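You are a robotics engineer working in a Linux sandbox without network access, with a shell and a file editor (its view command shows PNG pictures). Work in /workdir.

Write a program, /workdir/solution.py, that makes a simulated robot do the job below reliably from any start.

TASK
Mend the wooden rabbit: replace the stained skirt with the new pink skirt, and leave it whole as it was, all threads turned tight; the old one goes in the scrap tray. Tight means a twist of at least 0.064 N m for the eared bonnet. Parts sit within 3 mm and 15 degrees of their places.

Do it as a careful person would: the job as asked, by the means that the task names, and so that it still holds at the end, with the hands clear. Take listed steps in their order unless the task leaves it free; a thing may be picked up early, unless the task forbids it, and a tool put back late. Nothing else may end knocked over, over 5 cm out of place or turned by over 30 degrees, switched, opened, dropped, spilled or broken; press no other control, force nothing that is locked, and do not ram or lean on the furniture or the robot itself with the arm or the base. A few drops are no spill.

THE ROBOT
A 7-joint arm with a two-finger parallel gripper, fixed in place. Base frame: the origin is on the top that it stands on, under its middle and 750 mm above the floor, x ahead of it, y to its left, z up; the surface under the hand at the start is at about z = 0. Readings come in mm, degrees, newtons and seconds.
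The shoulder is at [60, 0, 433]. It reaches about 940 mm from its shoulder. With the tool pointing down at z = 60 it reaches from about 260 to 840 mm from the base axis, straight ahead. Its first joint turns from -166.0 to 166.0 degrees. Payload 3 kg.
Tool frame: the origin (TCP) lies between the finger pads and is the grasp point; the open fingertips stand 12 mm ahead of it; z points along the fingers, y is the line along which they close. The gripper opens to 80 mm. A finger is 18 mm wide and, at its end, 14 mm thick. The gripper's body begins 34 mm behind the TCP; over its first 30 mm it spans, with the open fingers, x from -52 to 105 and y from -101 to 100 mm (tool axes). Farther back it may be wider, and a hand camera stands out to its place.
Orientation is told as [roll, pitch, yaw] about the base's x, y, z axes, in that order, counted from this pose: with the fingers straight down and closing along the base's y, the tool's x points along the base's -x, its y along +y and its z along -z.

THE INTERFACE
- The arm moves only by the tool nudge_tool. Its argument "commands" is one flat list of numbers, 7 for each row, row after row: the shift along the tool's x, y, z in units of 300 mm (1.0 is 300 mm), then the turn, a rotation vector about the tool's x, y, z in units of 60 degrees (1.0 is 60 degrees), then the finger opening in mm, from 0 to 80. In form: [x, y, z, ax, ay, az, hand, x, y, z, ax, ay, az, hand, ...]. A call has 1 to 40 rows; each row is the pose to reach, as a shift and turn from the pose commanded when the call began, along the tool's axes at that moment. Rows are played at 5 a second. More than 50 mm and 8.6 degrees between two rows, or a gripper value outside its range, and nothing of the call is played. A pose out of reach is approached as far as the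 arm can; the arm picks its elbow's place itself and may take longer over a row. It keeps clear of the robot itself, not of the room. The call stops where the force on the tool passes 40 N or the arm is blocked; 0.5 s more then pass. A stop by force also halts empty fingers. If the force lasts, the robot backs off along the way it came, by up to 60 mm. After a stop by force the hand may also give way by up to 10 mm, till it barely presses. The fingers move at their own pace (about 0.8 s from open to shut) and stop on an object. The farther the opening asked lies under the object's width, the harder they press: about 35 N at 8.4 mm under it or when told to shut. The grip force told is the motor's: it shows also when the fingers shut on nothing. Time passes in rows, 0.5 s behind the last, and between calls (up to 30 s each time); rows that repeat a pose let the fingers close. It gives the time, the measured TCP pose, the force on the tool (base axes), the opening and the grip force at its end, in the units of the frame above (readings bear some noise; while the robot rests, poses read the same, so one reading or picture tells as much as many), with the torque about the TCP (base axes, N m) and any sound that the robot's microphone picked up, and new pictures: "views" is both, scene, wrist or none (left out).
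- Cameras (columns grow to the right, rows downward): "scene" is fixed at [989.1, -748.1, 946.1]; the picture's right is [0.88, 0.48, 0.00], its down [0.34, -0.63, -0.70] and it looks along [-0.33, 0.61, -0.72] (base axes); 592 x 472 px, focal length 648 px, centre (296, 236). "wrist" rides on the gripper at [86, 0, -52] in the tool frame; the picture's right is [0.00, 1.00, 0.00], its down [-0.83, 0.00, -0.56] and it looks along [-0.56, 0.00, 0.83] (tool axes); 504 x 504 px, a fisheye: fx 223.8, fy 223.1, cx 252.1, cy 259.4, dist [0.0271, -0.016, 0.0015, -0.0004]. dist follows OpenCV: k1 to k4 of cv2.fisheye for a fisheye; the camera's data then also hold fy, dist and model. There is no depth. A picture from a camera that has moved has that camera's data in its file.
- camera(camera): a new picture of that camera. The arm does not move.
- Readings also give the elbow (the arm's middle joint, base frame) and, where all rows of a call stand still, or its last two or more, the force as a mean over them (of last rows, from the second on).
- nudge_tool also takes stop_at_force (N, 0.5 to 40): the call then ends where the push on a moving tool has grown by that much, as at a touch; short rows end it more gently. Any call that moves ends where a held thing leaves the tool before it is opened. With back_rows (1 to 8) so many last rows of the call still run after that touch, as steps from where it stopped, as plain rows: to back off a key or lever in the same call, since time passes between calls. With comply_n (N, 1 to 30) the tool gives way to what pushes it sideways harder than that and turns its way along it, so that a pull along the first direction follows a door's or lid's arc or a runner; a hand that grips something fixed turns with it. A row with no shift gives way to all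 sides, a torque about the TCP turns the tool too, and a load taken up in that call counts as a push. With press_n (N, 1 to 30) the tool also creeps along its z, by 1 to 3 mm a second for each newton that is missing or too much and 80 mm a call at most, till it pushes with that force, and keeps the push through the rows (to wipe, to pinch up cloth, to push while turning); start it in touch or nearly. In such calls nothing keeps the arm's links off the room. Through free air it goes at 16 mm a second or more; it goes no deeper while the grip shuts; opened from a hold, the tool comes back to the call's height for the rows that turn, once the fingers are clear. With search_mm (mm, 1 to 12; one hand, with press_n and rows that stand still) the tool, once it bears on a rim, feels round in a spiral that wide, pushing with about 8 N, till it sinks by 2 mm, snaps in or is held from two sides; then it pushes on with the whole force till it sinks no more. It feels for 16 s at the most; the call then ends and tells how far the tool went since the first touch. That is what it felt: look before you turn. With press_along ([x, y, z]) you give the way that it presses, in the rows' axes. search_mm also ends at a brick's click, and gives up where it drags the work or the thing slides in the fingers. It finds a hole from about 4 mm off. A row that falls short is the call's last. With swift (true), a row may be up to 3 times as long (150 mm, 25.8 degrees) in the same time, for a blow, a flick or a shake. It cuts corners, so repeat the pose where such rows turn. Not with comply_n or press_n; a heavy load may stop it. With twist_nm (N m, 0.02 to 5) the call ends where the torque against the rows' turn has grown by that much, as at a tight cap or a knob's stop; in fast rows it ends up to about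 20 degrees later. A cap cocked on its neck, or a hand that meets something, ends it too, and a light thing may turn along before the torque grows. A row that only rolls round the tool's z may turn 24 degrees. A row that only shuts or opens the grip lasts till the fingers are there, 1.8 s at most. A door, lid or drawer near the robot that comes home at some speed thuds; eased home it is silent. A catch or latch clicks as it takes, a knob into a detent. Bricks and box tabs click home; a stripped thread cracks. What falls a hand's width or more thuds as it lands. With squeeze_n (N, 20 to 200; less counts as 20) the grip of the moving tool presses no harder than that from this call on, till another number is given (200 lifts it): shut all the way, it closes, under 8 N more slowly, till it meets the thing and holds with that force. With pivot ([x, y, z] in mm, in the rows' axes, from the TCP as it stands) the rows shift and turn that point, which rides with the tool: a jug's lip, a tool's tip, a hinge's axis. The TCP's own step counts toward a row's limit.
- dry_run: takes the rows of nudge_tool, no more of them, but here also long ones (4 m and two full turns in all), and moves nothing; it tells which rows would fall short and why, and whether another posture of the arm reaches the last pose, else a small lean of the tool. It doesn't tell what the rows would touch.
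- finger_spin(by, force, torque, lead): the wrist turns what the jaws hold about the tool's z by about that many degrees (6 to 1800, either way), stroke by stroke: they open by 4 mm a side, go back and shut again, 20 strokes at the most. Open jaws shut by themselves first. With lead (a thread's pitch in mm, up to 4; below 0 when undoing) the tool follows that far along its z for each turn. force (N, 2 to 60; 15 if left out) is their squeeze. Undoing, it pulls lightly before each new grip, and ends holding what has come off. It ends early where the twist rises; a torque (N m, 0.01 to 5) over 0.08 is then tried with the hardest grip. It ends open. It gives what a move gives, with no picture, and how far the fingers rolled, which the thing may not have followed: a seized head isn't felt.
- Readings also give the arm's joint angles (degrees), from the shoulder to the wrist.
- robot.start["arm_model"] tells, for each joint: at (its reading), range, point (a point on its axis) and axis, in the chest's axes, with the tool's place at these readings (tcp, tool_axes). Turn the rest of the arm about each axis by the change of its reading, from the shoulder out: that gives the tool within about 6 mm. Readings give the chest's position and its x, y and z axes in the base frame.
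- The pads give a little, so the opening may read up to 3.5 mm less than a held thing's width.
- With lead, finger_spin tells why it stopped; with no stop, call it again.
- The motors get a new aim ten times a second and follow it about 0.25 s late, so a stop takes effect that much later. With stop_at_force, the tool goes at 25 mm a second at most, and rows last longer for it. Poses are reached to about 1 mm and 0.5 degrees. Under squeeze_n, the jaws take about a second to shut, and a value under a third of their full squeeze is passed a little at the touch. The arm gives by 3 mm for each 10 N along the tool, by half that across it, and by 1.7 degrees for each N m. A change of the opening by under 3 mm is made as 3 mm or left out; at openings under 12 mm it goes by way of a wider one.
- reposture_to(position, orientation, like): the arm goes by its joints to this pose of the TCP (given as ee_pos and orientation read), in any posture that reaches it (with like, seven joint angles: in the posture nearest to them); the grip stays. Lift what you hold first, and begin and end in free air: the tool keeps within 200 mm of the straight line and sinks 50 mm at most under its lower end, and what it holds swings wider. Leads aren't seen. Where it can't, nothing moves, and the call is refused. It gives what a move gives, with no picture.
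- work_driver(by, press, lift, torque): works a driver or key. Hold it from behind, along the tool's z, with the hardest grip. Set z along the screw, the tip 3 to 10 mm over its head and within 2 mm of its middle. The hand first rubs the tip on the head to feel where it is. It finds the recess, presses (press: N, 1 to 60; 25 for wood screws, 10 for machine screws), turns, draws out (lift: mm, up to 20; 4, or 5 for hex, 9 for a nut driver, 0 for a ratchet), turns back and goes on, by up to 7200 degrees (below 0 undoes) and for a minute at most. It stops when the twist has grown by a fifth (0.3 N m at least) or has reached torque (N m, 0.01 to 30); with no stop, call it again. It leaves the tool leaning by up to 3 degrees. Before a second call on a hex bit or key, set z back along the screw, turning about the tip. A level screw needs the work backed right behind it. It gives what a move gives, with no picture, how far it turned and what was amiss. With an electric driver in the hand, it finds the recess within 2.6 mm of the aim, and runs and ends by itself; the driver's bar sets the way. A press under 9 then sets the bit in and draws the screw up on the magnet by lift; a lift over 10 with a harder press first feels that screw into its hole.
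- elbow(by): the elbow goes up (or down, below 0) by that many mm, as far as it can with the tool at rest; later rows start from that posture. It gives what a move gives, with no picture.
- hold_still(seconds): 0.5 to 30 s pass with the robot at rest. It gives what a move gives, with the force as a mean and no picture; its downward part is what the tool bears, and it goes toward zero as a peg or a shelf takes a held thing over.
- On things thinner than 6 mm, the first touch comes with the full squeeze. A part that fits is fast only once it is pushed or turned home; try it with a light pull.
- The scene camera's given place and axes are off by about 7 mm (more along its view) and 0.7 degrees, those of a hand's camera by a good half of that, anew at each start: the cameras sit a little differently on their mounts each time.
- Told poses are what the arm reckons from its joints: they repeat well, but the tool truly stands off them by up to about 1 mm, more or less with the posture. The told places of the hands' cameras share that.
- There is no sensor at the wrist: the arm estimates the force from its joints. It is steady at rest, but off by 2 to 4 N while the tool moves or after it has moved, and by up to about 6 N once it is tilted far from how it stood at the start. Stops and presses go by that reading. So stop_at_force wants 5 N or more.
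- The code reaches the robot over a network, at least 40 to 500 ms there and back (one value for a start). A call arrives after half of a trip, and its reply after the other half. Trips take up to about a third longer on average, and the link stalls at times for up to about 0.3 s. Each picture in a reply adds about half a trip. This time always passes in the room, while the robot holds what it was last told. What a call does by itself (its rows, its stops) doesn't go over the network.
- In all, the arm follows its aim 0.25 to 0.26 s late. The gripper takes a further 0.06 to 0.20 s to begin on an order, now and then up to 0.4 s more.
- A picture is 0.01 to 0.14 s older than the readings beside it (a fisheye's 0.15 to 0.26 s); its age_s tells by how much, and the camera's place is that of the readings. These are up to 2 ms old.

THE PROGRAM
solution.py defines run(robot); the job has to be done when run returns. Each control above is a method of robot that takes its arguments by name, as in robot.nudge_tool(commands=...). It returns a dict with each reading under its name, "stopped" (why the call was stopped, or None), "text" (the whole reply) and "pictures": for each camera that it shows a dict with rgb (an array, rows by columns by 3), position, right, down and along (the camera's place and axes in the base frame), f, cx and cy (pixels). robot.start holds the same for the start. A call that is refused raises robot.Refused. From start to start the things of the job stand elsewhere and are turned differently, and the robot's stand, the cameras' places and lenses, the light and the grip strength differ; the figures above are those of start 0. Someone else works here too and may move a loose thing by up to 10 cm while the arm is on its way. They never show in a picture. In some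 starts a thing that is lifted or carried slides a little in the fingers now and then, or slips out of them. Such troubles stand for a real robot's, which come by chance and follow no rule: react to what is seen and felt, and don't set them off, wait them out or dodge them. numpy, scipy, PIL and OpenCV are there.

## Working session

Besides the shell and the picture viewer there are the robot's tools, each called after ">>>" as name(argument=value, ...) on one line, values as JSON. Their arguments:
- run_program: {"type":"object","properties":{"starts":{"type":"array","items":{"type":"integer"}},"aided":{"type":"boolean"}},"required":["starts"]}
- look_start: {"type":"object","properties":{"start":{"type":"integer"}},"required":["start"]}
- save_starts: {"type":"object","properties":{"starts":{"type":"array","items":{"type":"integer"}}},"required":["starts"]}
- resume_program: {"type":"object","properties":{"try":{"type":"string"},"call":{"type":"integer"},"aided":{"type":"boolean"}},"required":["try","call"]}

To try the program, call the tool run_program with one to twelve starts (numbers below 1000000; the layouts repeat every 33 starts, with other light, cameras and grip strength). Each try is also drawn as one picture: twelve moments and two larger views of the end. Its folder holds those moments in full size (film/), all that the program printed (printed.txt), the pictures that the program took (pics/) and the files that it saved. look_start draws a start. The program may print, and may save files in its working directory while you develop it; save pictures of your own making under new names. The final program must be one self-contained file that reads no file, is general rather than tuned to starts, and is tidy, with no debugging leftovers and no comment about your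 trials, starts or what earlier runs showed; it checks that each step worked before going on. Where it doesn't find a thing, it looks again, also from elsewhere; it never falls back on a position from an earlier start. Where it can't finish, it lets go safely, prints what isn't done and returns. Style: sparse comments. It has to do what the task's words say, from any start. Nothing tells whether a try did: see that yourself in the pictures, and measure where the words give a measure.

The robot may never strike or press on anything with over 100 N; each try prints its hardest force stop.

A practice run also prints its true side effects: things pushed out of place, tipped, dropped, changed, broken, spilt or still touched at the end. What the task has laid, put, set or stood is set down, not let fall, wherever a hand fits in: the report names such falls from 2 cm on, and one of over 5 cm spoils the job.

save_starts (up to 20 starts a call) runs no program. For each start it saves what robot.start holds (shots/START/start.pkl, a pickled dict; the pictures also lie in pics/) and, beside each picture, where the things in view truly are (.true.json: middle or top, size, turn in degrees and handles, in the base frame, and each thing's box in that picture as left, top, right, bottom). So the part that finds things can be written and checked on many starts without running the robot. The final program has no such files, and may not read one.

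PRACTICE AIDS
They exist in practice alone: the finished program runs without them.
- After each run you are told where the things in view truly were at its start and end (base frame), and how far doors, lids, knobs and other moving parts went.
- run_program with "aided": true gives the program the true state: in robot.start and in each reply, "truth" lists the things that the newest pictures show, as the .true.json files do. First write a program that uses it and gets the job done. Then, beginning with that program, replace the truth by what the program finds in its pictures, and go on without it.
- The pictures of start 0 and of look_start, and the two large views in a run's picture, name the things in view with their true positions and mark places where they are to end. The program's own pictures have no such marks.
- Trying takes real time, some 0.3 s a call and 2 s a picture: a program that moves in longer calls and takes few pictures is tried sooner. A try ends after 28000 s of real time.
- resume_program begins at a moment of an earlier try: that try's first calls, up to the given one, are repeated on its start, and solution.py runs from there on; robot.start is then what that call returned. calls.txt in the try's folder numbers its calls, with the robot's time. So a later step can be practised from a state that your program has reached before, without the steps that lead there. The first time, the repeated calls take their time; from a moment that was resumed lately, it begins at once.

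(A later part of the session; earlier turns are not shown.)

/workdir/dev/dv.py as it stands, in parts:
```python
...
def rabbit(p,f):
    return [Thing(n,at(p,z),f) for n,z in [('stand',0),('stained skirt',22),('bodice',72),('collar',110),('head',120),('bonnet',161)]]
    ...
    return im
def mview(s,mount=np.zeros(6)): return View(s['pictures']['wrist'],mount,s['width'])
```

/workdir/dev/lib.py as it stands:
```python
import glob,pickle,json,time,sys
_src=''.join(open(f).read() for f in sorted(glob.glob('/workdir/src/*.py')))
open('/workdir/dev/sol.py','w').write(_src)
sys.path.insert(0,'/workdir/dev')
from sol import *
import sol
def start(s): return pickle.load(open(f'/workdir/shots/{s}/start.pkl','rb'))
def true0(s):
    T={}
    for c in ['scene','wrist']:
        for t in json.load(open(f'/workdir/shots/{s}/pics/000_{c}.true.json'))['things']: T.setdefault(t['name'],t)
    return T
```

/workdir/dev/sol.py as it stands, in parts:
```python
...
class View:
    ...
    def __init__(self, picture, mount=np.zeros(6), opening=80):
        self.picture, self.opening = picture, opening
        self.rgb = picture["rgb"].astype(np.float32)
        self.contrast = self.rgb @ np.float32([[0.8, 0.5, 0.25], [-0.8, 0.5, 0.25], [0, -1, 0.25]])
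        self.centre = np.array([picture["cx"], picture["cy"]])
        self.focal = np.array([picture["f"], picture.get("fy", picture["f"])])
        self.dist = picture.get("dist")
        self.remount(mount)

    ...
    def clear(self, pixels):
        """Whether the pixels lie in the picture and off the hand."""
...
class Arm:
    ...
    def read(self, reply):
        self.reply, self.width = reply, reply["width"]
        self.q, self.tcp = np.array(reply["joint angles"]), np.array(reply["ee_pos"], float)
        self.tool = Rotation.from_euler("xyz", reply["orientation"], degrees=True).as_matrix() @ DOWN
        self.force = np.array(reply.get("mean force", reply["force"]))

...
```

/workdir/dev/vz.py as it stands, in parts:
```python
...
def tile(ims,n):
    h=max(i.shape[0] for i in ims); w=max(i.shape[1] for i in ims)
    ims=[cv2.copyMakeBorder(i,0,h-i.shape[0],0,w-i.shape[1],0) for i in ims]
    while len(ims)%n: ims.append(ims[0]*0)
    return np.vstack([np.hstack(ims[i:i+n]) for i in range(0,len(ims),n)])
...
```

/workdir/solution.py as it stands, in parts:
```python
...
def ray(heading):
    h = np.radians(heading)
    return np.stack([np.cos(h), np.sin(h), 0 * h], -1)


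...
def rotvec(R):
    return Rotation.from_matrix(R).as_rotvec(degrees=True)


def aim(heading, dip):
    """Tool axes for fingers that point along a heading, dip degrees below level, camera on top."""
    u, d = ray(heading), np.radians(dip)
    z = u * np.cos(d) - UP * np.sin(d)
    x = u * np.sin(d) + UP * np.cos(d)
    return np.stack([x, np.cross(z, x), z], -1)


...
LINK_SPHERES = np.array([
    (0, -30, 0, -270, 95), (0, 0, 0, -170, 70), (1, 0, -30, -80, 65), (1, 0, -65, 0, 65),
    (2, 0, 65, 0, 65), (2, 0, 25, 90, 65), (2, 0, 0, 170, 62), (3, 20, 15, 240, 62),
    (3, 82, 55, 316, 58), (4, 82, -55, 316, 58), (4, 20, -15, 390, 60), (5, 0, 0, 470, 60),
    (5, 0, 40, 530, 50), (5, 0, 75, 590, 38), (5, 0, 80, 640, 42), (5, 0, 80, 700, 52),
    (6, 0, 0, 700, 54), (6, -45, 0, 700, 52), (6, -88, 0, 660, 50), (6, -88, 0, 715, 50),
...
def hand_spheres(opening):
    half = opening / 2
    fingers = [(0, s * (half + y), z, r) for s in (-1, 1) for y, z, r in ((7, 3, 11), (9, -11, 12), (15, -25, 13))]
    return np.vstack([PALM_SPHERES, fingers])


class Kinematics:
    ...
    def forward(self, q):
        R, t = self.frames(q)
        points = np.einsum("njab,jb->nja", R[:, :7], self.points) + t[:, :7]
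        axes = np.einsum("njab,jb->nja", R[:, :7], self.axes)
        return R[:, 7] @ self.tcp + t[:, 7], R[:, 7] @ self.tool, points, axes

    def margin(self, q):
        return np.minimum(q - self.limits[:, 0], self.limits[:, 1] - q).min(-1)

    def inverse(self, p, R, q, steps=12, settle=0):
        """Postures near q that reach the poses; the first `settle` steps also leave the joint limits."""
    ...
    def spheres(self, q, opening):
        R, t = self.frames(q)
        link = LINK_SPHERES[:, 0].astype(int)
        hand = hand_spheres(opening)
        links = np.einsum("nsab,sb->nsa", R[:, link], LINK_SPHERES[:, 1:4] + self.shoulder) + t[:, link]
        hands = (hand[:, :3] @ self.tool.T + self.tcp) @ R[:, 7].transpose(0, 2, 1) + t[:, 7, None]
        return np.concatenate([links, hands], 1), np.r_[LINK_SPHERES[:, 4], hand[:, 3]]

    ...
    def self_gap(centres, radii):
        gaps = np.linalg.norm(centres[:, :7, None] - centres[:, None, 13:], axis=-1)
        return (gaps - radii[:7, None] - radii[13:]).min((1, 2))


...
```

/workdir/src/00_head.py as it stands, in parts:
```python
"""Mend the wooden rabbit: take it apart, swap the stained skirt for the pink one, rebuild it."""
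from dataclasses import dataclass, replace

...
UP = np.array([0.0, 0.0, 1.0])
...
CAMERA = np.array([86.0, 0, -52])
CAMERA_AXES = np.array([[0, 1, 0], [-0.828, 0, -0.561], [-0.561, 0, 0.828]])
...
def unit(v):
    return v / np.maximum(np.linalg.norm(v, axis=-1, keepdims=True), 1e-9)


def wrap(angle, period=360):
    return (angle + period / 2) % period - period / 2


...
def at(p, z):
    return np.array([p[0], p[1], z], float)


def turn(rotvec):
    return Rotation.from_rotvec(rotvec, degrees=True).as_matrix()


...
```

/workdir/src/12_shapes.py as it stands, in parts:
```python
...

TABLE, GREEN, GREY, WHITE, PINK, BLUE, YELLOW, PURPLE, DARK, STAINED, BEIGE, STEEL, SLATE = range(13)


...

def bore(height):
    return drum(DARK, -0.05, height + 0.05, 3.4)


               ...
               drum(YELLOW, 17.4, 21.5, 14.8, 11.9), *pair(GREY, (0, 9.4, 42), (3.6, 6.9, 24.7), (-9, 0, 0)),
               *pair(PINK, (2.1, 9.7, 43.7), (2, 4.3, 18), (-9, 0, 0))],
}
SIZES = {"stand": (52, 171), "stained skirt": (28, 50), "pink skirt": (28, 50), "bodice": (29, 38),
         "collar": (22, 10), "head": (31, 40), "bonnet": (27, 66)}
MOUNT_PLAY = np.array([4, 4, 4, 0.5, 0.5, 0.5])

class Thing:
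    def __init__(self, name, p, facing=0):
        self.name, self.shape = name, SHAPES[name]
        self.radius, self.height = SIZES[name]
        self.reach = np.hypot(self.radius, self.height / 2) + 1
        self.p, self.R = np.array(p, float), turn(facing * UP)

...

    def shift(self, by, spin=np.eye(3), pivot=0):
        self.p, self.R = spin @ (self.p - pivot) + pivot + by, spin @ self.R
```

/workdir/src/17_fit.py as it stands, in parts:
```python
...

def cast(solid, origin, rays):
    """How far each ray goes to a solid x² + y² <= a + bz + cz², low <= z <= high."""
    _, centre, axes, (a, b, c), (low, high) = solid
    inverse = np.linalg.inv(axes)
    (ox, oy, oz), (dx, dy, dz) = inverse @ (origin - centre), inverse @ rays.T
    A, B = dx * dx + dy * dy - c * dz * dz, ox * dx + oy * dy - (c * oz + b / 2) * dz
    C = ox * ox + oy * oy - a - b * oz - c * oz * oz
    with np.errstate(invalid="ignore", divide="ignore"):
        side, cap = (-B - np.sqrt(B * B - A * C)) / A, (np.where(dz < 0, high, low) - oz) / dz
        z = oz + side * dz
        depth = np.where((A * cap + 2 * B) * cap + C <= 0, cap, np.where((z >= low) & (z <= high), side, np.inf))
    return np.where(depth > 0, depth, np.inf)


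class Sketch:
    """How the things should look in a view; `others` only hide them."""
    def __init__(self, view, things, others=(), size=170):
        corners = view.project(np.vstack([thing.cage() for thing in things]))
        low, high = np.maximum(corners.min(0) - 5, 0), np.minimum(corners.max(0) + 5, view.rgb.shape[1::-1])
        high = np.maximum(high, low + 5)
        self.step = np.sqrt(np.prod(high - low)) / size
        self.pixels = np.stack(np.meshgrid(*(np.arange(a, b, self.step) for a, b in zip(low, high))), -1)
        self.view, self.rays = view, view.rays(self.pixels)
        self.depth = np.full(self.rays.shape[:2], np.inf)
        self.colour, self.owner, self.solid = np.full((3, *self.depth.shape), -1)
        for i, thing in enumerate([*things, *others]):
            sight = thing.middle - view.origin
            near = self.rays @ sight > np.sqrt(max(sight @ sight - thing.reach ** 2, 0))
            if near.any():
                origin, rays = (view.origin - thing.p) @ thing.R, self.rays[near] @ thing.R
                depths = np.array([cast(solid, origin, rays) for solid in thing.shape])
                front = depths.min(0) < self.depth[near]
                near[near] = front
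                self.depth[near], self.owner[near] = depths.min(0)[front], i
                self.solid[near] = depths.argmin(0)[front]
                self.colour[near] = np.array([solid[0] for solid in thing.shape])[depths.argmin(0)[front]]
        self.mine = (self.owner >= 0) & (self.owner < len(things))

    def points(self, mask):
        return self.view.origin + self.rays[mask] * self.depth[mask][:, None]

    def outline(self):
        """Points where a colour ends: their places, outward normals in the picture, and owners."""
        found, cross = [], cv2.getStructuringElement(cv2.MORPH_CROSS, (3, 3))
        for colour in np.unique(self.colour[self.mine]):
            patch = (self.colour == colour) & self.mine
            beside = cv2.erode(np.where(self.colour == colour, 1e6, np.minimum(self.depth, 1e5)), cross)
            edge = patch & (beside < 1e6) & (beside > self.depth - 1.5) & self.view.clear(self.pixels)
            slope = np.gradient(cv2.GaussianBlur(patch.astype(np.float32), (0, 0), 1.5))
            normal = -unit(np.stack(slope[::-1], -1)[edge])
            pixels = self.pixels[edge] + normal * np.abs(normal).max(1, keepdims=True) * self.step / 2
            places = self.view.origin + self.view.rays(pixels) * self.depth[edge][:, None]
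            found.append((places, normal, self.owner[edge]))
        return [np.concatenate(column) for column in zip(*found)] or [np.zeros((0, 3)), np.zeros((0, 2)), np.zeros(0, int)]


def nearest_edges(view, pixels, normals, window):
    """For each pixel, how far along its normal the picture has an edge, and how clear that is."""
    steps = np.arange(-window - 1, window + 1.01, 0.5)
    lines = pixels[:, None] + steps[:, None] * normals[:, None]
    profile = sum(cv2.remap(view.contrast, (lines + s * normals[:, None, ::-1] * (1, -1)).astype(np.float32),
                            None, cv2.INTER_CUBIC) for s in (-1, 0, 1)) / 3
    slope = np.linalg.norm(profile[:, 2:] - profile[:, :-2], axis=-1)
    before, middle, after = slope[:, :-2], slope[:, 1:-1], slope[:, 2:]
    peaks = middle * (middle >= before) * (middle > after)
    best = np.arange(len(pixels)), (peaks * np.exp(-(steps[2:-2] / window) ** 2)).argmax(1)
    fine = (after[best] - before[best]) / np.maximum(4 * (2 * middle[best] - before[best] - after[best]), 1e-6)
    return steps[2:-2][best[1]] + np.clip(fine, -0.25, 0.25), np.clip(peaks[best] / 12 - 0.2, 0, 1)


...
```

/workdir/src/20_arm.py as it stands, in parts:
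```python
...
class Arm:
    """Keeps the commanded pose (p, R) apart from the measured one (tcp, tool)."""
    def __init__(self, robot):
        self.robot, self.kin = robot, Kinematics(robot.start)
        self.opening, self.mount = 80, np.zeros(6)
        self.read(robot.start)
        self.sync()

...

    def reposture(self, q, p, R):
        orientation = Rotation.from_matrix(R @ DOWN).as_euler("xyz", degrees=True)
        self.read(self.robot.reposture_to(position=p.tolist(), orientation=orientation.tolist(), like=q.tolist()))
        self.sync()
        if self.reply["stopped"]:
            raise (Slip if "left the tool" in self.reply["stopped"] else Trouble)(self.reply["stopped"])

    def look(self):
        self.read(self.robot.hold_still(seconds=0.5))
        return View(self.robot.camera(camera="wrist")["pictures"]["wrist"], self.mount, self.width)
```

```bash
cd /workdir; python - <<'E'
s=open('src/12_shapes.py').read()
s=s.replace('''TABLE, GREEN, GREY, WHITE, PINK, BLUE, YELLOW, PURPLE, DARK, STAINED, BEIGE, STEEL, SLATE = range(13)
''','''TABLE, GREEN, GREY, WHITE, PINK, BLUE, YELLOW, STAINED, BEIGE, SLATE, PURPLE, DARK, STEEL = range(13)
# Logarithms of red to green, of blue to green, and of the brightness to the table's.
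TONES = {TABLE: (0.26, -0.37, 0), GREEN: (-0.39, -0.44, -0.45), GREY: (0.05, -0.04, 0), WHITE: (0.02, -0.05, 0.4),
         PINK: (0.39, 0.1, 0), BLUE: (-0.42, 0.3, -0.1), YELLOW: (0.1, -0.44, 0), STAINED: (0.19, -0.06, -0.2),
         BEIGE: (0.07, -0.16, 0), SLATE: (-0.06, 0.03, -0.1)}
''')
s=s.replace('''def bore(height):''','''def slat(centre, radii, spin):
    return SLATE, np.array(centre, float), turn(spin) * radii, (1, 0, 0), (-1, 1)


def bore(height):''')
s=s.replace('''(-9, 0, 0))],
}''','''(-9, 0, 0))],
    "tray": [slat((0, 0, 2), (2, 47, 56), (0, 90, 0)),
             *(slat((0, y, 11), (11.5, 2.5, 55), (0, 90, 0)) for y in (-45.5, 45.5)),
             *(slat((x, 0, 11), (2.5, 11.5, 45), (90, 0, 0)) for x in (-55.5, 55.5))],
}''')
s=s.replace('"bonnet": (27, 66)}','"bonnet": (27, 66), "tray": (73, 22)}')
s=s.replace('''        self.radius, self.height = SIZES[name]
''','''        self.radius, self.height = SIZES[name]
        self.colour = self.shape[0][0]
''')
open('src/12_shapes.py','w').write(s)
E
cat > src/15_view.py <<'E'


# ---------------------------------------------------------------- pictures

def colour_cast(picture):
    """The tint of the bright, nearly grey pixels."""
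    pixels = cv2.resize(picture["rgb"], None, fx=0.25, fy=0.25, interpolation=cv2.INTER_AREA).reshape(-1, 3)
    pixels = pixels[(pixels.max(1) < 245) & (pixels.min(1) > 20)].astype(float)
    tints, tint = np.log(pixels / pixels[:, 1:2]), np.zeros(3)
    for width in (0.2, 0.15, 0.1, 0.07, 0.05):
        weights = np.exp(-((tints - tint) ** 2).sum(1) / width ** 2 / 2) * pixels[:, 1] ** 3
        tint = weights @ tints / weights.sum()
    return np.exp(tint)


class View:
    """A picture with its camera. A mount corrects the camera's place and turn, in its own axes."""

    def __init__(self, picture, cast, mount=np.zeros(6), opening=80):
        self.picture, self.opening, self.dist = picture, opening, picture.get("dist")
        self.centre = np.array([picture["cx"], picture["cy"]])
        self.focal = np.array([picture["f"], picture.get("fy", picture["f"])])
        self.rgb = (picture["rgb"] / cast).astype(np.float32)
        red, green, blue = np.moveaxis(cv2.GaussianBlur(self.rgb, (0, 0), 0.7) + 8, -1, 0)
        self.tone = np.log(np.dstack([red / green, blue / green, (red + green + blue) / 3]))
        wood = np.linalg.norm(self.tone[..., :2] - TONES[TABLE][:2], axis=-1) < 0.08
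        light = np.median(self.tone[wood, 2]) if wood.sum() > 2000 else np.log(115)
        self.tone[..., 2] -= light
        self.contrast = self.rgb @ np.float32([[0.8, 0.5, 0.25], [-0.8, 0.5, 0.25], [0, -1, 0.25]]) * float(115 / np.exp(light))
        self.likenesses = {}
        self.remount(mount)

    def remount(self, mount):
        axes = Rotation.from_matrix([self.picture[key] for key in ("right", "down", "along")]).as_matrix()
        self.origin, self.axes = self.picture["position"] + mount[:3] @ axes, turn(mount[3:]) @ axes
        self.open = np.ones(self.rgb.shape[:2], np.float32)
        if self.dist is not None:
            pixels = np.dstack(np.indices(self.open.shape)[::-1])
            x, y, z = np.moveaxis(self.rays(pixels) @ axes.T @ CAMERA_AXES, -1, 0)
            lens = CAMERA + mount[:3] @ CAMERA_AXES
            depth = (8 - lens[0]) / np.minimum(x, -1e-3)
            ahead, aside = lens[2] + z * depth, np.abs(lens[1] + y * depth) - self.opening / 2
            finger = (ahead < 16) & (aside > -7) & (aside < 20 - np.minimum(ahead, 0))
            self.open *= ~finger & (ahead > -27) & (np.linalg.norm(pixels - self.centre, axis=-1) < 243)

    def stretch(self, angle):
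        return np.polyval([*self.dist[::-1], 1], angle ** 2)

    def project(self, points, mount=None):
        d = (points - self.origin) @ self.axes.T
        if mount is not None:
            d = (d - mount[:3]) @ turn(mount[3:]).T
        if self.dist is None:
            return d[..., :2] / np.maximum(d[..., 2:], 1e-3) * self.focal + self.centre
        side = np.hypot(d[..., :1], d[..., 1:2]) + 1e-9
        angle = np.minimum(np.arctan2(side, d[..., 2:]), 1.5)
        return d[..., :2] * (angle * self.stretch(angle) / side) * self.focal + self.centre

    def rays(self, pixels):
        xy = (pixels - self.centre) / self.focal
        if self.dist is None:
            return unit(np.concatenate([xy, np.ones_like(xy[..., :1])], -1)) @ self.axes
        bent = angle = np.linalg.norm(xy, axis=-1, keepdims=True)
        for _ in range(3):
            angle = bent / self.stretch(angle)
        return np.concatenate([unit(xy) * np.sin(angle), np.cos(angle)], -1) @ self.axes

    def likeness(self, colour):
        if colour not in self.likenesses:
            spread = 0.045 + 0.13 * np.abs(TONES[colour][:2]), 0.35
            off = (self.tone - np.float32(TONES[colour])) / np.hstack(spread).astype(np.float32)
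            self.likenesses[colour] = np.exp(-(off ** 2).sum(-1) / 2)
        return self.likenesses[colour]

    def sample(self, image, points):
        """The image's values at the points, and whether the points are in sight."""
        pixels = self.project(points)
        seen = lookup(self.open, pixels)
        return lookup(image, pixels), seen > 0.99


def lookup(image, pixels, method=cv2.INTER_LINEAR):
    return cv2.remap(image, pixels.astype(np.float32), None, method)
E
python - <<'E'
s=open('/workdir/src/17_fit.py').read()
s=s.replace("def cast(solid","def hit(solid").replace("[cast(solid,","[hit(solid,")
s=s.replace("""        self.mine = (self.owner >= 0) & (self.owner < len(things))
""","""        self.open = lookup(view.open, self.pixels) > 0.99
        self.mine = (self.owner >= 0) & (self.owner < len(things))
""").replace("self.view.clear(self.pixels)","self.open")
s=s.replace("""    def points(self, mask):
        return self.view.origin + self.rays[mask] * self.depth[mask][:, None]
""",'''    def patches(self):
        """Sample points for each colour of the things, and for the table round them."""
        reach = np.linalg.norm(self.middle - self.view.origin) / self.view.focal[0] * self.step
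        rim = (self.owner < 0) & (ndimage.distance_transform_edt(~self.mine) * reach < 9)
        depth = np.where(rim, self.view.origin[2] / np.maximum(-self.rays[..., 2], 0.1), self.depth)
        for colour in TONES:
            patch = rim if colour == TABLE else self.mine & (self.colour == colour)
            if patch.sum() > 4:
                points = self.view.origin + self.rays[patch] * depth[patch][:, None]
                yield colour, np.sqrt(len(points)), points[::len(points) // 70 + 1]
''')
s=s.replace("self.view, self.rays = view, view.rays(self.pixels)","self.view, self.rays, self.middle = view, view.rays(self.pixels), things[0].middle")
s=s.replace("""    profile = sum(cv2.remap(view.contrast, (lines + s * normals[:, None, ::-1] * (1, -1)).astype(np.float32),
                            None, cv2.INTER_CUBIC) for s in (-1, 0, 1)) / 3""","""    profile = sum(lookup(view.contrast, lines + s * normals[:, None, ::-1] * (1, -1), cv2.INTER_CUBIC) for s in (-1, 0, 1)) / 3""")
s+='''

def resemblance(views, group, others=(), shifts=np.zeros((1, 3)), rim=True):
    """How well the colours in the views agree with the group, for each shift of it; 0 to 1."""
    score, seen, full = np.zeros(len(shifts)), np.zeros(len(shifts)), 1e-6
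    for view in views:
        patches = [patch for patch in Sketch(view, group, others, size=55).patches() if rim or patch[0] != TABLE]
        for colour, weight, points in patches:
            values, visible = view.sample(view.likeness(colour), points + shifts[:, None])
            weight = weight / sum(patch[1] for patch in patches)
            score += weight * (values * visible).mean(1)
            seen += weight * visible.mean(1)
            full += weight
    return score / np.maximum(seen, 0.5 * min(full, 1) + 1e-6)


def square(half, step):
    side = np.arange(-half, half + step / 2, step)
    return np.stack(np.meshgrid(side, side, [0.0], indexing="ij"), -1)[:, :, 0]


def sightings(views, thing, centre, reach, count):
    """The places where the table shows most of the thing's main colour."""
    grid = square(reach, 5) + at(centre, min(thing.height / 3, 15) if thing.name != "stand" else 5)
    values, seen = np.moveaxis([view.sample(view.likeness(thing.colour), grid) for view in views], 1, 0)
    share = (values * seen).sum(0) / np.maximum(seen.sum(0), 0.6 * len(views))
    share = ndimage.gaussian_filter(share, thing.radius / 12) - 0.5 * ndimage.gaussian_filter(share, thing.radius / 4)
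    peaks = (share == ndimage.maximum_filter(share, 9)) & (share > 0.02)
    return [at(p, thing.p[2]) for p in grid[peaks][np.argsort(-share[peaks])[:count]]]


def search(views, group, centre, reach, others=(), count=6):
    """Moves an upright group to where it is most like the views; tells how like."""
    lead = group[0]

    def trial(p, spin, half, step):
        moved = [thing.copy().shift(at(p - lead.p, 0), turn(spin * UP), lead.p) for thing in group]
        shifts = square(half, step).reshape(-1, 3)
        scores = resemblance(views, moved, others, shifts)
        return scores.max(), tuple(moved[0].p + shifts[scores.argmax()]), spin

    spins = np.arange(0, 360, 20) if lead.name in ("stand", "bodice", "head", "bonnet", "tray") else [0]
    rough = (0, 45, 90, 135) if lead.name == "tray" else (0,)
    trials = [trial(p, spin, 24, 4) for p in sightings(views, lead, centre, reach, count) for spin in rough]
    if not trials:
        return 0
    score, p, spin = max(trial(np.array(max(trials)[1]), spin, 6, 2) for spin in spins)
    by, pivot = at(p - lead.p, 0), lead.p
    for thing in group:
        thing.shift(by, turn(spin * UP), pivot)
    return score
'''
open('/workdir/src/17_fit.py','w').write(s)
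s=open('/workdir/src/12_shapes.py').read()
s=s.replace("""spin @ self.R
""","""spin @ self.R
        return self

    def copy(self):
        return copy.copy(self)
""")
open('/workdir/src/12_shapes.py','w').write(s)
s=open('/workdir/src/00_head.py').read()
s=s.replace("from dataclasses","import copy\nfrom dataclasses")
open('/workdir/src/00_head.py','w').write(s)
s=open('/workdir/dev/dv.py').read()
s=s.replace("View(s['pictures']['wrist'],mount,s['width'])","View(s['pictures']['wrist'],colour_cast(s['pictures']['wrist']) if cast is None else cast,mount,s['width'])").replace("def mview(s,mount=np.zeros(6))","def mview(s,mount=np.zeros(6),cast=None)")
open('/workdir/dev/dv.py','w').write(s)
E
cat > dev/c5.py <<'E'
from dv import *
for s in range(33):
    st=start(s); T=true0(s); line='%2d'%s
    for cam in ('scene','wrist'):
        pic=st['pictures'][cam]; t=time.time(); v=View(pic,colour_cast(pic))
        rb=rabbit((0,0),0); sc=search([v],rb,(0,0),950)
        line+=' | %s %.2f d%s f%4.0f %.1fs'%(cam,sc,np.round(rb[0].p[:2]-T['rabbit stand']['centre'][:2]),wrap(rb[0].facing-T['rabbit stand']['yaw']+90),time.time()-t)
    print(line)
E
cd dev; python c5.py
```

```text
 0 | scene 0.48 d[4. 1.] f  11 0.3s | wrist 0.48 d[-3.  3.] f  -9 0.3s
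 1 | scene 0.50 d[-5.  6.] f -19 0.2s | wrist 0.42 d[-9. -8.] f   1 0.3s
 2 | scene 0.39 d[-2. -3.] f   0 0.2s | wrist 0.47 d[ 3. -5.] f  20 0.3s
 3 | scene 0.39 d[-7. -4.] f   4 0.2s | wrist 0.40 d[0. 9.] f -56 0.3s
 4 | scene 0.36 d[ -1. -22.] f   2 0.2s | wrist 0.35 d[-4.  5.] f -38 0.3s
 5 | scene 0.43 d[ -4. -11.] f -22 0.2s | wrist 0.42 d[ 1. -1.] f -82 0.3s
 6 | scene 0.39 d[5. 2.] f   8 0.2s | wrist 0.44 d[0. 6.] f   8 0.3s
 7 | scene 0.27 d[-8. -7.] f  42 0.2s | wrist 0.47 d[-3.  0.] f   2 0.3s
 8 | scene 0.53 d[  8. -12.] f -14 0.2s | wrist 0.54 d[-1. -2.] f -14 0.3s
 9 | scene 0.48 d[-2. -1.] f   1 0.2s | wrist 0.38 d[-5.  9.] f -19 0.3s
10 | scene 0.48 d[-17.  -4.] f   6 0.3s | wrist 0.62 d[-2. -3.] f -14 0.3s
11 | scene 0.41 d[-19.  -7.] f -22 0.2s | wrist 0.39 d[-2.  5.] f  -2 0.3s
12 | scene 0.48 d[-17. -14.] f   5 0.2s | wrist 0.21 d[1. 7.] f -35 0.3s
13 | scene 0.47 d[-9.  3.] f -11 0.3s | wrist 0.52 d[ 2. -5.] f   9 0.3s
14 | scene 0.40 d[1. 5.] f  -1 0.2s | wrist 0.35 d[0. 7.] f  -1 0.2s
15 | scene 0.45 d[ -3. -11.] f  -2 0.2s | wrist 0.50 d[1. 4.] f  -2 0.3s
16 | scene 0.40 d[ 11. -22.] f -39 0.2s | wrist 0.37 d[-14.   0.] f  21 0.3s
17 | scene 0.42 d[ -6. -18.] f   1 0.2s | wrist 0.46 d[-8.  2.] f -19 0.3s
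18 | scene 0.49 d[ 2. 11.] f  -4 0.3s | wrist 0.43 d[ 3. -4.] f  16 0.3s
19 | scene 0.50 d[ 2. 21.] f  -8 0.2s | wrist 0.49 d[ 6. -8.] f  12 0.3s
20 | scene 0.50 d[8. 2.] f   0 0.2s | wrist 0.51 d[1. 3.] f -20 0.3s
21 | scene 0.33 d[1. 4.] f -11 0.2s | wrist 0.47 d[-2. -5.] f  49 0.3s
22 | scene 0.37 d[13. -7.] f  -6 0.2s | wrist 0.36 d[-5. -3.] f  14 0.2s
23 | scene 0.48 d[4. 0.] f  25 0.2s | wrist 0.45 d[-4.  2.] f -75 0.3s
24 | scene 0.49 d[ 2. -1.] f   7 0.3s | wrist 0.45 d[-2. -6.] f -13 0.3s
25 | scene 0.40 d[ -8. -17.] f   1 0.3s | wrist 0.49 d[ 1. -3.] f  61 0.3s
26 | scene 0.53 d[-17. -18.] f  13 0.2s | wrist 0.25 d[-7. -2.] f -47 0.3s
27 | scene 0.37 d[ 6. -5.] f   2 0.2s | wrist 0.48 d[2. 1.] f   2 0.3s
28 | scene 0.51 d[-3.  6.] f  62 0.2s | wrist 0.49 d[-1. -3.] f   2 0.3s
29 | scene 0.48 d[ -7. -34.] f   3 0.2s | wrist 0.49 d[ 1. -6.] f  23 0.3s
30 | scene 0.48 d[-9. 16.] f   0 0.3s | wrist 0.49 d[ 4. 13.] f   0 0.3s
31 | scene 0.43 d[-7. -7.] f -10 0.3s | wrist 0.44 d[-2.  1.] f  10 0.3s
32 | scene 0.35 d[-5. -8.] f  -2 0.3s | wrist 0.47 d[-4. -5.] f  -2 0.3s
```

```bash
cd /workdir; cat > src/30_room.py <<'E'


# ---------------------------------------------------------------- what stands about

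CELL, CLUTTER = 5, 285
PLINTH, MAST = (np.array([-205, -140]), np.array([140, 210]), 100), (np.array([-185, 165]), 45)


class Room:
    """A height map round the rabbit. What it does not cover counts as tall clutter."""

    def __init__(self, centre, lens):
        self.grid, self.lens = square(500, CELL) + at(centre, 0), lens
        self.bare = np.zeros(self.grid.shape[:2], bool)
        self.set_heights(np.full(self.bare.shape, CLUTTER))

    def set_heights(self, heights):
        low, high, top = PLINTH
        heights[((self.grid[..., :2] > low) & (self.grid[..., :2] < high)).all(-1)] = top
        heights[[0, -1]] = heights[:, [0, -1]] = CLUTTER
        self.heights, self.levels = heights, np.arange(15, CLUTTER + 1, 10)
        self.spaces = np.dstack([cv2.distanceTransform(np.uint8(heights <= level - 5), cv2.DIST_L2, 5) * CELL
                                 for level in self.levels])

    def cells(self, points):
        index = np.rint((points[..., :2] - self.grid[0, 0, :2]) / CELL).astype(int)
        return tuple(np.moveaxis(np.clip(index, 0, len(self.grid) - 1), -1, 0))

    def gaps(self, centres, radii, things):
        """How far each sphere stays from everything but the table itself."""
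        z = centres[..., 2:].astype(np.float32)
        gap = np.sqrt((self.spaces[self.cells(centres)] ** 2 + np.maximum(z - self.levels, 0, dtype=np.float32) ** 2).min(-1))
        gap = np.minimum(gap, np.linalg.norm(centres - self.lens, axis=-1) - 70)
        gap = np.minimum(gap, np.linalg.norm(centres[..., :2] - MAST[0], axis=-1) - MAST[1])
        for thing in things:
            gap = np.minimum(gap, thing.distance(centres))
        return gap - radii
E
cat > src/40_plan.py <<'E'


# ---------------------------------------------------------------- choosing postures

@dataclass
class Way:
    """Poses for the hand to follow from free air, with the arm's postures along them."""
    choice: object
    p: np.ndarray
    R: np.ndarray
    q: np.ndarray
    cost: float


class Planner:
    def __init__(self, arm, room):
        self.arm, self.kin, self.room = arm, arm.kin, room

    def clearance(self, q, things, opening=80):
        centres, radii = self.kin.spheres(q, opening)
        gaps = self.room.gaps(centres[:, 4:], radii[4:], things)
        links = len(LINK_SPHERES)
        arm = np.minimum(gaps[:, :links - 4], centres[:, 4:links, 2] - radii[4:links]) - 5
        return np.min([arm.min(1), gaps[:, links - 4:].min(1), self.kin.self_gap(centres, radii) - 8], 0)

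    def ways(self, options, things, opening=80, limit=60):
        """Ranks options (choice, cost, places, tool axes) by room and reach; drops what can't be done."""
        choices, costs, p, R = zip(*options)
        costs, p, R, hand = np.array(costs, float), np.array(p), np.array(R), hand_spheres(opening)
        gaps = self.room.gaps(p[:, :, None] + hand[:, :3] @ R.swapaxes(-1, -2), hand[:, 3], things).min((1, 2))
        picks = np.argsort(costs + tightness(gaps))[:min(limit, (gaps > 2).sum())]
        if not len(picks):
            return []
        count, mid = p.shape[1], p.shape[1] // 2
        seeds = np.concatenate([self.kin.seeds(p[picks, mid]), np.tile(self.arm.q, (len(picks), 1, 1))], 1)
        picks = np.repeat(picks, seeds.shape[1])
        q = np.zeros((len(picks), count, 7))
        q[:, mid], good = self.kin.inverse(p[picks, mid], R[picks, mid], seeds.reshape(-1, 7), settle=22)
        for i in [*range(mid + 1, count), *range(mid - 1, -1, -1)]:
            picks, q = picks[good], q[good]
            if not len(picks):
                return []
            q[:, i], good = self.kin.inverse(p[picks, i], R[picks, i], q[:, i - np.sign(i - mid)], steps=6)
        picks, q = picks[good], q[good]
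        gaps = self.clearance(q.reshape(-1, 7), things, opening).reshape(-1, count).min(1)
        margins = self.kin.margin(q).min(1)
        costs = (costs[picks] + tightness(gaps) + 8 * np.exp(-margins / 7) + np.abs(q[:, 0] - self.arm.q).max(1) / 150
                 + np.abs(np.diff(q[..., :6], axis=1)).max(-1, initial=0).sum(1) / 150)
        return [Way(choices[picks[i]], p[picks[i]], R[picks[i]], q[i], costs[i])
                for i in np.argsort(costs) if gaps[i] > 2 and margins[i] > 3]

    def route(self, goal, things, load=0):
        """Postures that lead clear of everything to the goal, or None. A load reaches that far round the TCP."""
        begin = self.arm.q

        def room_on(a, b):
            q = np.linspace(a, b, 14, axis=-2).reshape(-1, 7)
            tcp = self.kin.forward(q)[0]
            gaps = np.minimum(self.clearance(q, things), self.room.gaps(tcp, load, things)).reshape(-1, 14)
            tcp = tcp.reshape(-1, 14, 3)
            sag = tcp[:, [0, -1], 2].min(1) - tcp[..., 2].min(1)
            swing = np.linalg.norm(tcp - np.linspace(tcp[:, 0], tcp[:, -1], 14, axis=1), axis=-1).max(1)
            return np.min([gaps[:, 1:-1].min(1), 65 - sag, 200 - swing], 0)

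        wanted = min(20, self.clearance(np.array([begin, goal]), things).min())
        if room_on(begin, goal)[0] >= wanted:
            return [goal]
        spread = np.linspace(8, 45, 250)[:, None] * np.random.default_rng(0).normal(size=(250, 7))
        vias = np.clip((begin + goal) / 2 + spread, self.kin.limits[:, 0] + 8, self.kin.limits[:, 1] - 8)
        vias = vias[self.clearance(vias, things) > 40]
        vias = vias[np.minimum(room_on(begin, vias), room_on(vias, goal)) >= wanted] if len(vias) else vias
        if not len(vias):
            return None
        return [vias[(np.linalg.norm(vias - begin, axis=1) + np.linalg.norm(vias - goal, axis=1)).argmin()], goal]


def tightness(gap):
    return 8 * np.exp(-np.maximum(gap, 0) / 10)
E
python - <<'E'
s=open('/workdir/src/12_shapes.py').read()
s=s.replace("""    def shift(self""",'''    def distance(self, points):
        x, y, z = np.moveaxis((points - self.p) @ self.R, -1, 0)
        if self.name == "tray":
            return np.hypot(np.abs(np.maximum(np.abs(x) - 55.5, np.abs(y) - 45.5)), np.maximum(z - 20.5, 0)) - 1.5
        bulk = [(52, 10), (42, 22), (3, 171)] if self.name == "stand" else [(self.radius, self.height)]
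        return np.min([np.hypot(np.maximum(np.hypot(x, y) - radius, 0), np.maximum(np.maximum(z - height, -z), 0))
                       for radius, height in bulk], 0)

    def shift(self''')
open('/workdir/src/12_shapes.py','w').write(s)
s=open('/workdir/src/20_arm.py').read()
s=s.replace("""        self.opening, self.mount = 80, np.zeros(6)
""","""        self.opening, self.mount = 80, np.zeros(6)
        self.cast = colour_cast(robot.start["pictures"]["wrist"])
""")
s=s.replace("""["wrist"], self.mount, self.width)""","""["wrist"], self.cast, self.mount, self.width)""")
s=s.replace("""    def reposture(self, q, p, R):
""","""    def reposture(self, q):
        p, R = (value[0] for value in self.kin.forward(q[None])[:2])
""")
open('/workdir/src/20_arm.py','w').write(s)
E
cat > dev/collect3.py <<'E'

import pickle,time
def survey(arm, planner, centre):
    options=[]
    for side in range(0,360,45):
        for reach,height in ((110,430),(240,410),(240,500)):
            for spin,dip in ((0,90),(180,55),(90,60),(270,60)):
                R=aim(side+spin,dip); lens=at(centre,height)+reach*ray(side)
                options.append((lens,0,[lens-R@CAMERA],[R]))
    t=time.process_time()
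    ways=planner.ways(options,[],limit=200)
    print(len(ways),'ways',time.process_time()-t)
    taken=[]
    for _ in range(5):
        def worth(way):
            new=min([np.linalg.norm(way.choice-w.choice)/200+np.linalg.norm(rotvec(way.R[0]@w.R[0].T))/90 for w in taken],default=0)
            return new-np.abs(way.q[0]-arm.q).max()/110-np.linalg.norm(way.q[0]-arm.q)/400-6*np.exp(-arm.kin.margin(way.q[0])/7)-way.choice[2]/250
        for way in sorted(ways,key=worth,reverse=True)[:15]:
            route=planner.route(way.q[0],[])
            if route is None: print('no route'); continue
            try:
                for q in route: arm.reposture(q)
            except arm.robot.Refused as e: print('refused',e); continue
            print(len(route),np.round(way.choice-at(centre,0)),arm.reply['time'],arm.q,np.round(np.abs(arm.q-way.q[0]).max()))
            taken.append(way); yield arm.look(); break
def run(robot):
    arm=Arm(robot)
    pic=robot.start['pictures']['scene']
    rb=[Thing(n,(0,0,z)) for n,z in [('stand',0),('stained skirt',22),('bodice',72),('collar',110),('head',120),('bonnet',161)]]
    print(search([View(pic,colour_cast(pic))],rb,(0,0),950),rb[0].p)
    room=Room(rb[0].p,np.array(pic['position'])); planner=Planner(arm,room)
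    shots=[dict(p=arm.tcp,R=arm.tool,q=arm.q,width=arm.width,pictures=robot.start['pictures'])]
    for v in survey(arm,planner,rb[0].p):
        shots.append(dict(p=arm.tcp,R=arm.tool,q=arm.q,width=arm.width,pictures={'wrist':v.picture}))
    pickle.dump(shots,open('shots.pkl','wb'))
E
cat src/*.py dev/collect3.py > solution.py
```

```text
(no output)
```

>>> run_program(starts=[0,30], aided=true)

```text
start 0: the program ran to its end; ended at 21 s after 16 calls; force stops 0; side effects: none; picture: runs/016_start0/film.png
truly, at the start (base frame, mm): rabbit stand middle [641.0, -31.0, 86.0], turned 39.0 degrees; pink skirt middle [700.0, -213.0, 25.0], turned 13.0 degrees; blue bodice middle [644.0, -34.0, 91.0], turned 39.0 degrees; ruff collar middle [641.0, -31.0, 115.0], turned 39.0 degrees; wooden rabbit head middle [644.0, -34.0, 140.0], turned 39.0 degrees; eared bonnet middle [641.0, -31.0, 194.0], turned 39.0 degrees; stained skirt middle [641.0, -31.0, 47.0], turned 39.0 degrees; scrap tray top [660.0, 125.0, 4.0], turned 90.0 degrees; doll ear middle [269.0, -163.0, 224.0], turned to 0.1 degrees (shut -60.0, open 60.0); ball of yarn middle [379.0, 67.0, 104.0], turned -70.0 degrees; ball of yarn middle [448.0, 1.0, 49.0], turned -83.0 degrees; ball of yarn middle [337.0, -14.0, 53.0], turned 110.0 degrees; doll ear middle [195.0, -161.0, 224.0], turned to 0.1 degrees (shut -60.0, open 60.0); wicker basket middle [390.0, 70.0, 43.0], turned -82.0 degrees; far doll arm middle [297.0, -209.0, 67.0], turned to 0.0 degrees (shut -40.0, open 170.0); ball of yarn middle [427.0, 153.0, 55.0], turned 99.0 degrees
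truly, at the end (base frame, mm): rabbit stand middle [641.0, -31.0, 86.0], turned 39.0 degrees; pink skirt middle [700.0, -213.0, 25.0], turned 13.0 degrees; blue bodice middle [644.0, -34.0, 91.0], turned 39.0 degrees; ruff collar middle [641.0, -31.0, 115.0], turned 39.0 degrees; wooden rabbit head middle [644.0, -34.0, 140.0], turned 39.0 degrees; eared bonnet middle [641.0, -31.0, 194.0], turned 39.0 degrees; stained skirt middle [641.0, -31.0, 47.0], turned 39.0 degrees; scrap tray top [660.0, 125.0, 4.0], turned 90.0 degrees; doll ear middle [269.0, -163.0, 224.0], turned to 0.1 degrees (shut -60.0, open 60.0); ball of yarn middle [448.0, 1.0, 49.0], turned -83.0 degrees; ball of yarn middle [379.0, 67.0, 104.0], turned -70.0 degrees; far doll arm middle [297.0, -209.0, 67.0], turned to 0.0 degrees (shut -40.0, open 170.0)
truly, parts that move: doll ear turns from -60 (shut) to 60 (open) degrees: 0.1 at the start, 0.1 to 0.1 on the way, 0.1 at the end; doll ear turns from -60 (shut) to 60 (open) degrees: 0.1 at the start, 0.1 to 0.1 on the way, 0.1 at the end; far doll arm turns from -40 (shut) to 170 (open) degrees: 0 at the start, 0 to 0 on the way, 0 at the end; doll ear turns from -60 (shut) to 60 (open) degrees: 0.1 at the start, 0.1 to 0.1 on the way, 0.1 at the end
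0.4759351223266868 [645. -30.   0.]
440 ways 0.1914376849999999
1 [-240.    0.  410.] 1.9 [  6.7 -14.3 -10.7 145.9  -3.6  48.2  -1.2] 1.0
1 [170. 170. 410.] 6.2 [ -3.   38.   27.2  87.8 -54.9  55.8 -86.1] 0.0
1 [   0. -240.  410.] 9.8 [ -47.5   17.9   32.4  109.2  -11.4   56.2 -100. ] 2.0
1 [-110.    0.  430.] 13.2 [-27.6  -1.8  38.8 135.1 -34.2  57.7 -57.3] 4.0
2 [   0. -110.  430.] 19.2 [ 12.   34.5 -47.4  95.9  52.4  88.1  39.7] 3.0

start 30: the program ran to its end; ended at 25 s after 16 calls; force stops 0; side effects: none; picture: runs/016_start30/film.png
truly, at the start (base frame, mm): rabbit stand middle [298.0, -76.0, 86.0], turned -10.0 degrees; pink skirt middle [271.0, 37.0, 25.0], turned -109.0 degrees; blue bodice middle [297.0, -80.0, 91.0], turned -10.0 degrees; ruff collar middle [298.0, -76.0, 115.0], turned -10.0 degrees; wooden rabbit head middle [297.0, -80.0, 140.0], turned -10.0 degrees; eared bonnet middle [298.0, -76.0, 194.0], turned -10.0 degrees; stained skirt middle [298.0, -76.0, 47.0], turned -10.0 degrees; scrap tray top [525.0, -10.0, 4.0], turned 0.0 degrees
truly, at the end (base frame, mm): rabbit stand middle [298.0, -76.0, 86.0], turned -10.0 degrees; pink skirt middle [271.0, 37.0, 25.0], turned -109.0 degrees; blue bodice middle [297.0, -80.0, 91.0], turned -10.0 degrees; ruff collar middle [298.0, -76.0, 115.0], turned -10.0 degrees; wooden rabbit head middle [297.0, -80.0, 140.0], turned -10.0 degrees; eared bonnet middle [298.0, -76.0, 194.0], turned -10.0 degrees; stained skirt middle [298.0, -76.0, 47.0], turned -10.0 degrees; scrap tray top [525.0, -10.0, 4.0], turned 0.0 degrees; scrap tray middle [525.0, -10.0, 11.0], turned 0.0 degrees
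truly, parts that move: doll ear turns from -60 (shut) to 60 (open) degrees: 0.1 at the start, 0.1 to 0.1 on the way, 0.1 at the end; doll ear turns from -60 (shut) to 60 (open) degrees: 0.1 at the start, 0.1 to 0.1 on the way, 0.1 at the end; far doll arm turns from -40 (shut) to 170 (open) degrees: 0 at the start, 0 to 0 on the way, 0 at the end; doll ear turns from -60 (shut) to 60 (open) degrees: 0.1 at the start, 0.1 to 0.1 on the way, 0.1 at the end
0.47994302492021496 [289. -60.   0.]
374 ways 0.18262222900000002
1 [  -0. -240.  410.] 2.1 [-46.2  -1.5   6.8 136.2 -19.7  70.2 -28.4] 1.0
1 [  0. 240. 410.] 7.0 [ 15.2 -16.4  39.9 150.2 -11.3  70.9 -32.3] 1.0
2 [240.   0. 410.] 14.1 [-23.6   3.9   1.8 131.1  31.9  61.2  48.6] 4.0
1 [170. 170. 410.] 18.6 [-11.3   2.   12.9 132.2  22.5  68.8  34.4] 4.0
1 [ 170. -170.  410.] 23.3 [-34.8  20.2   1.2 106.6   6.1  87.8   9.4] 1.0
```

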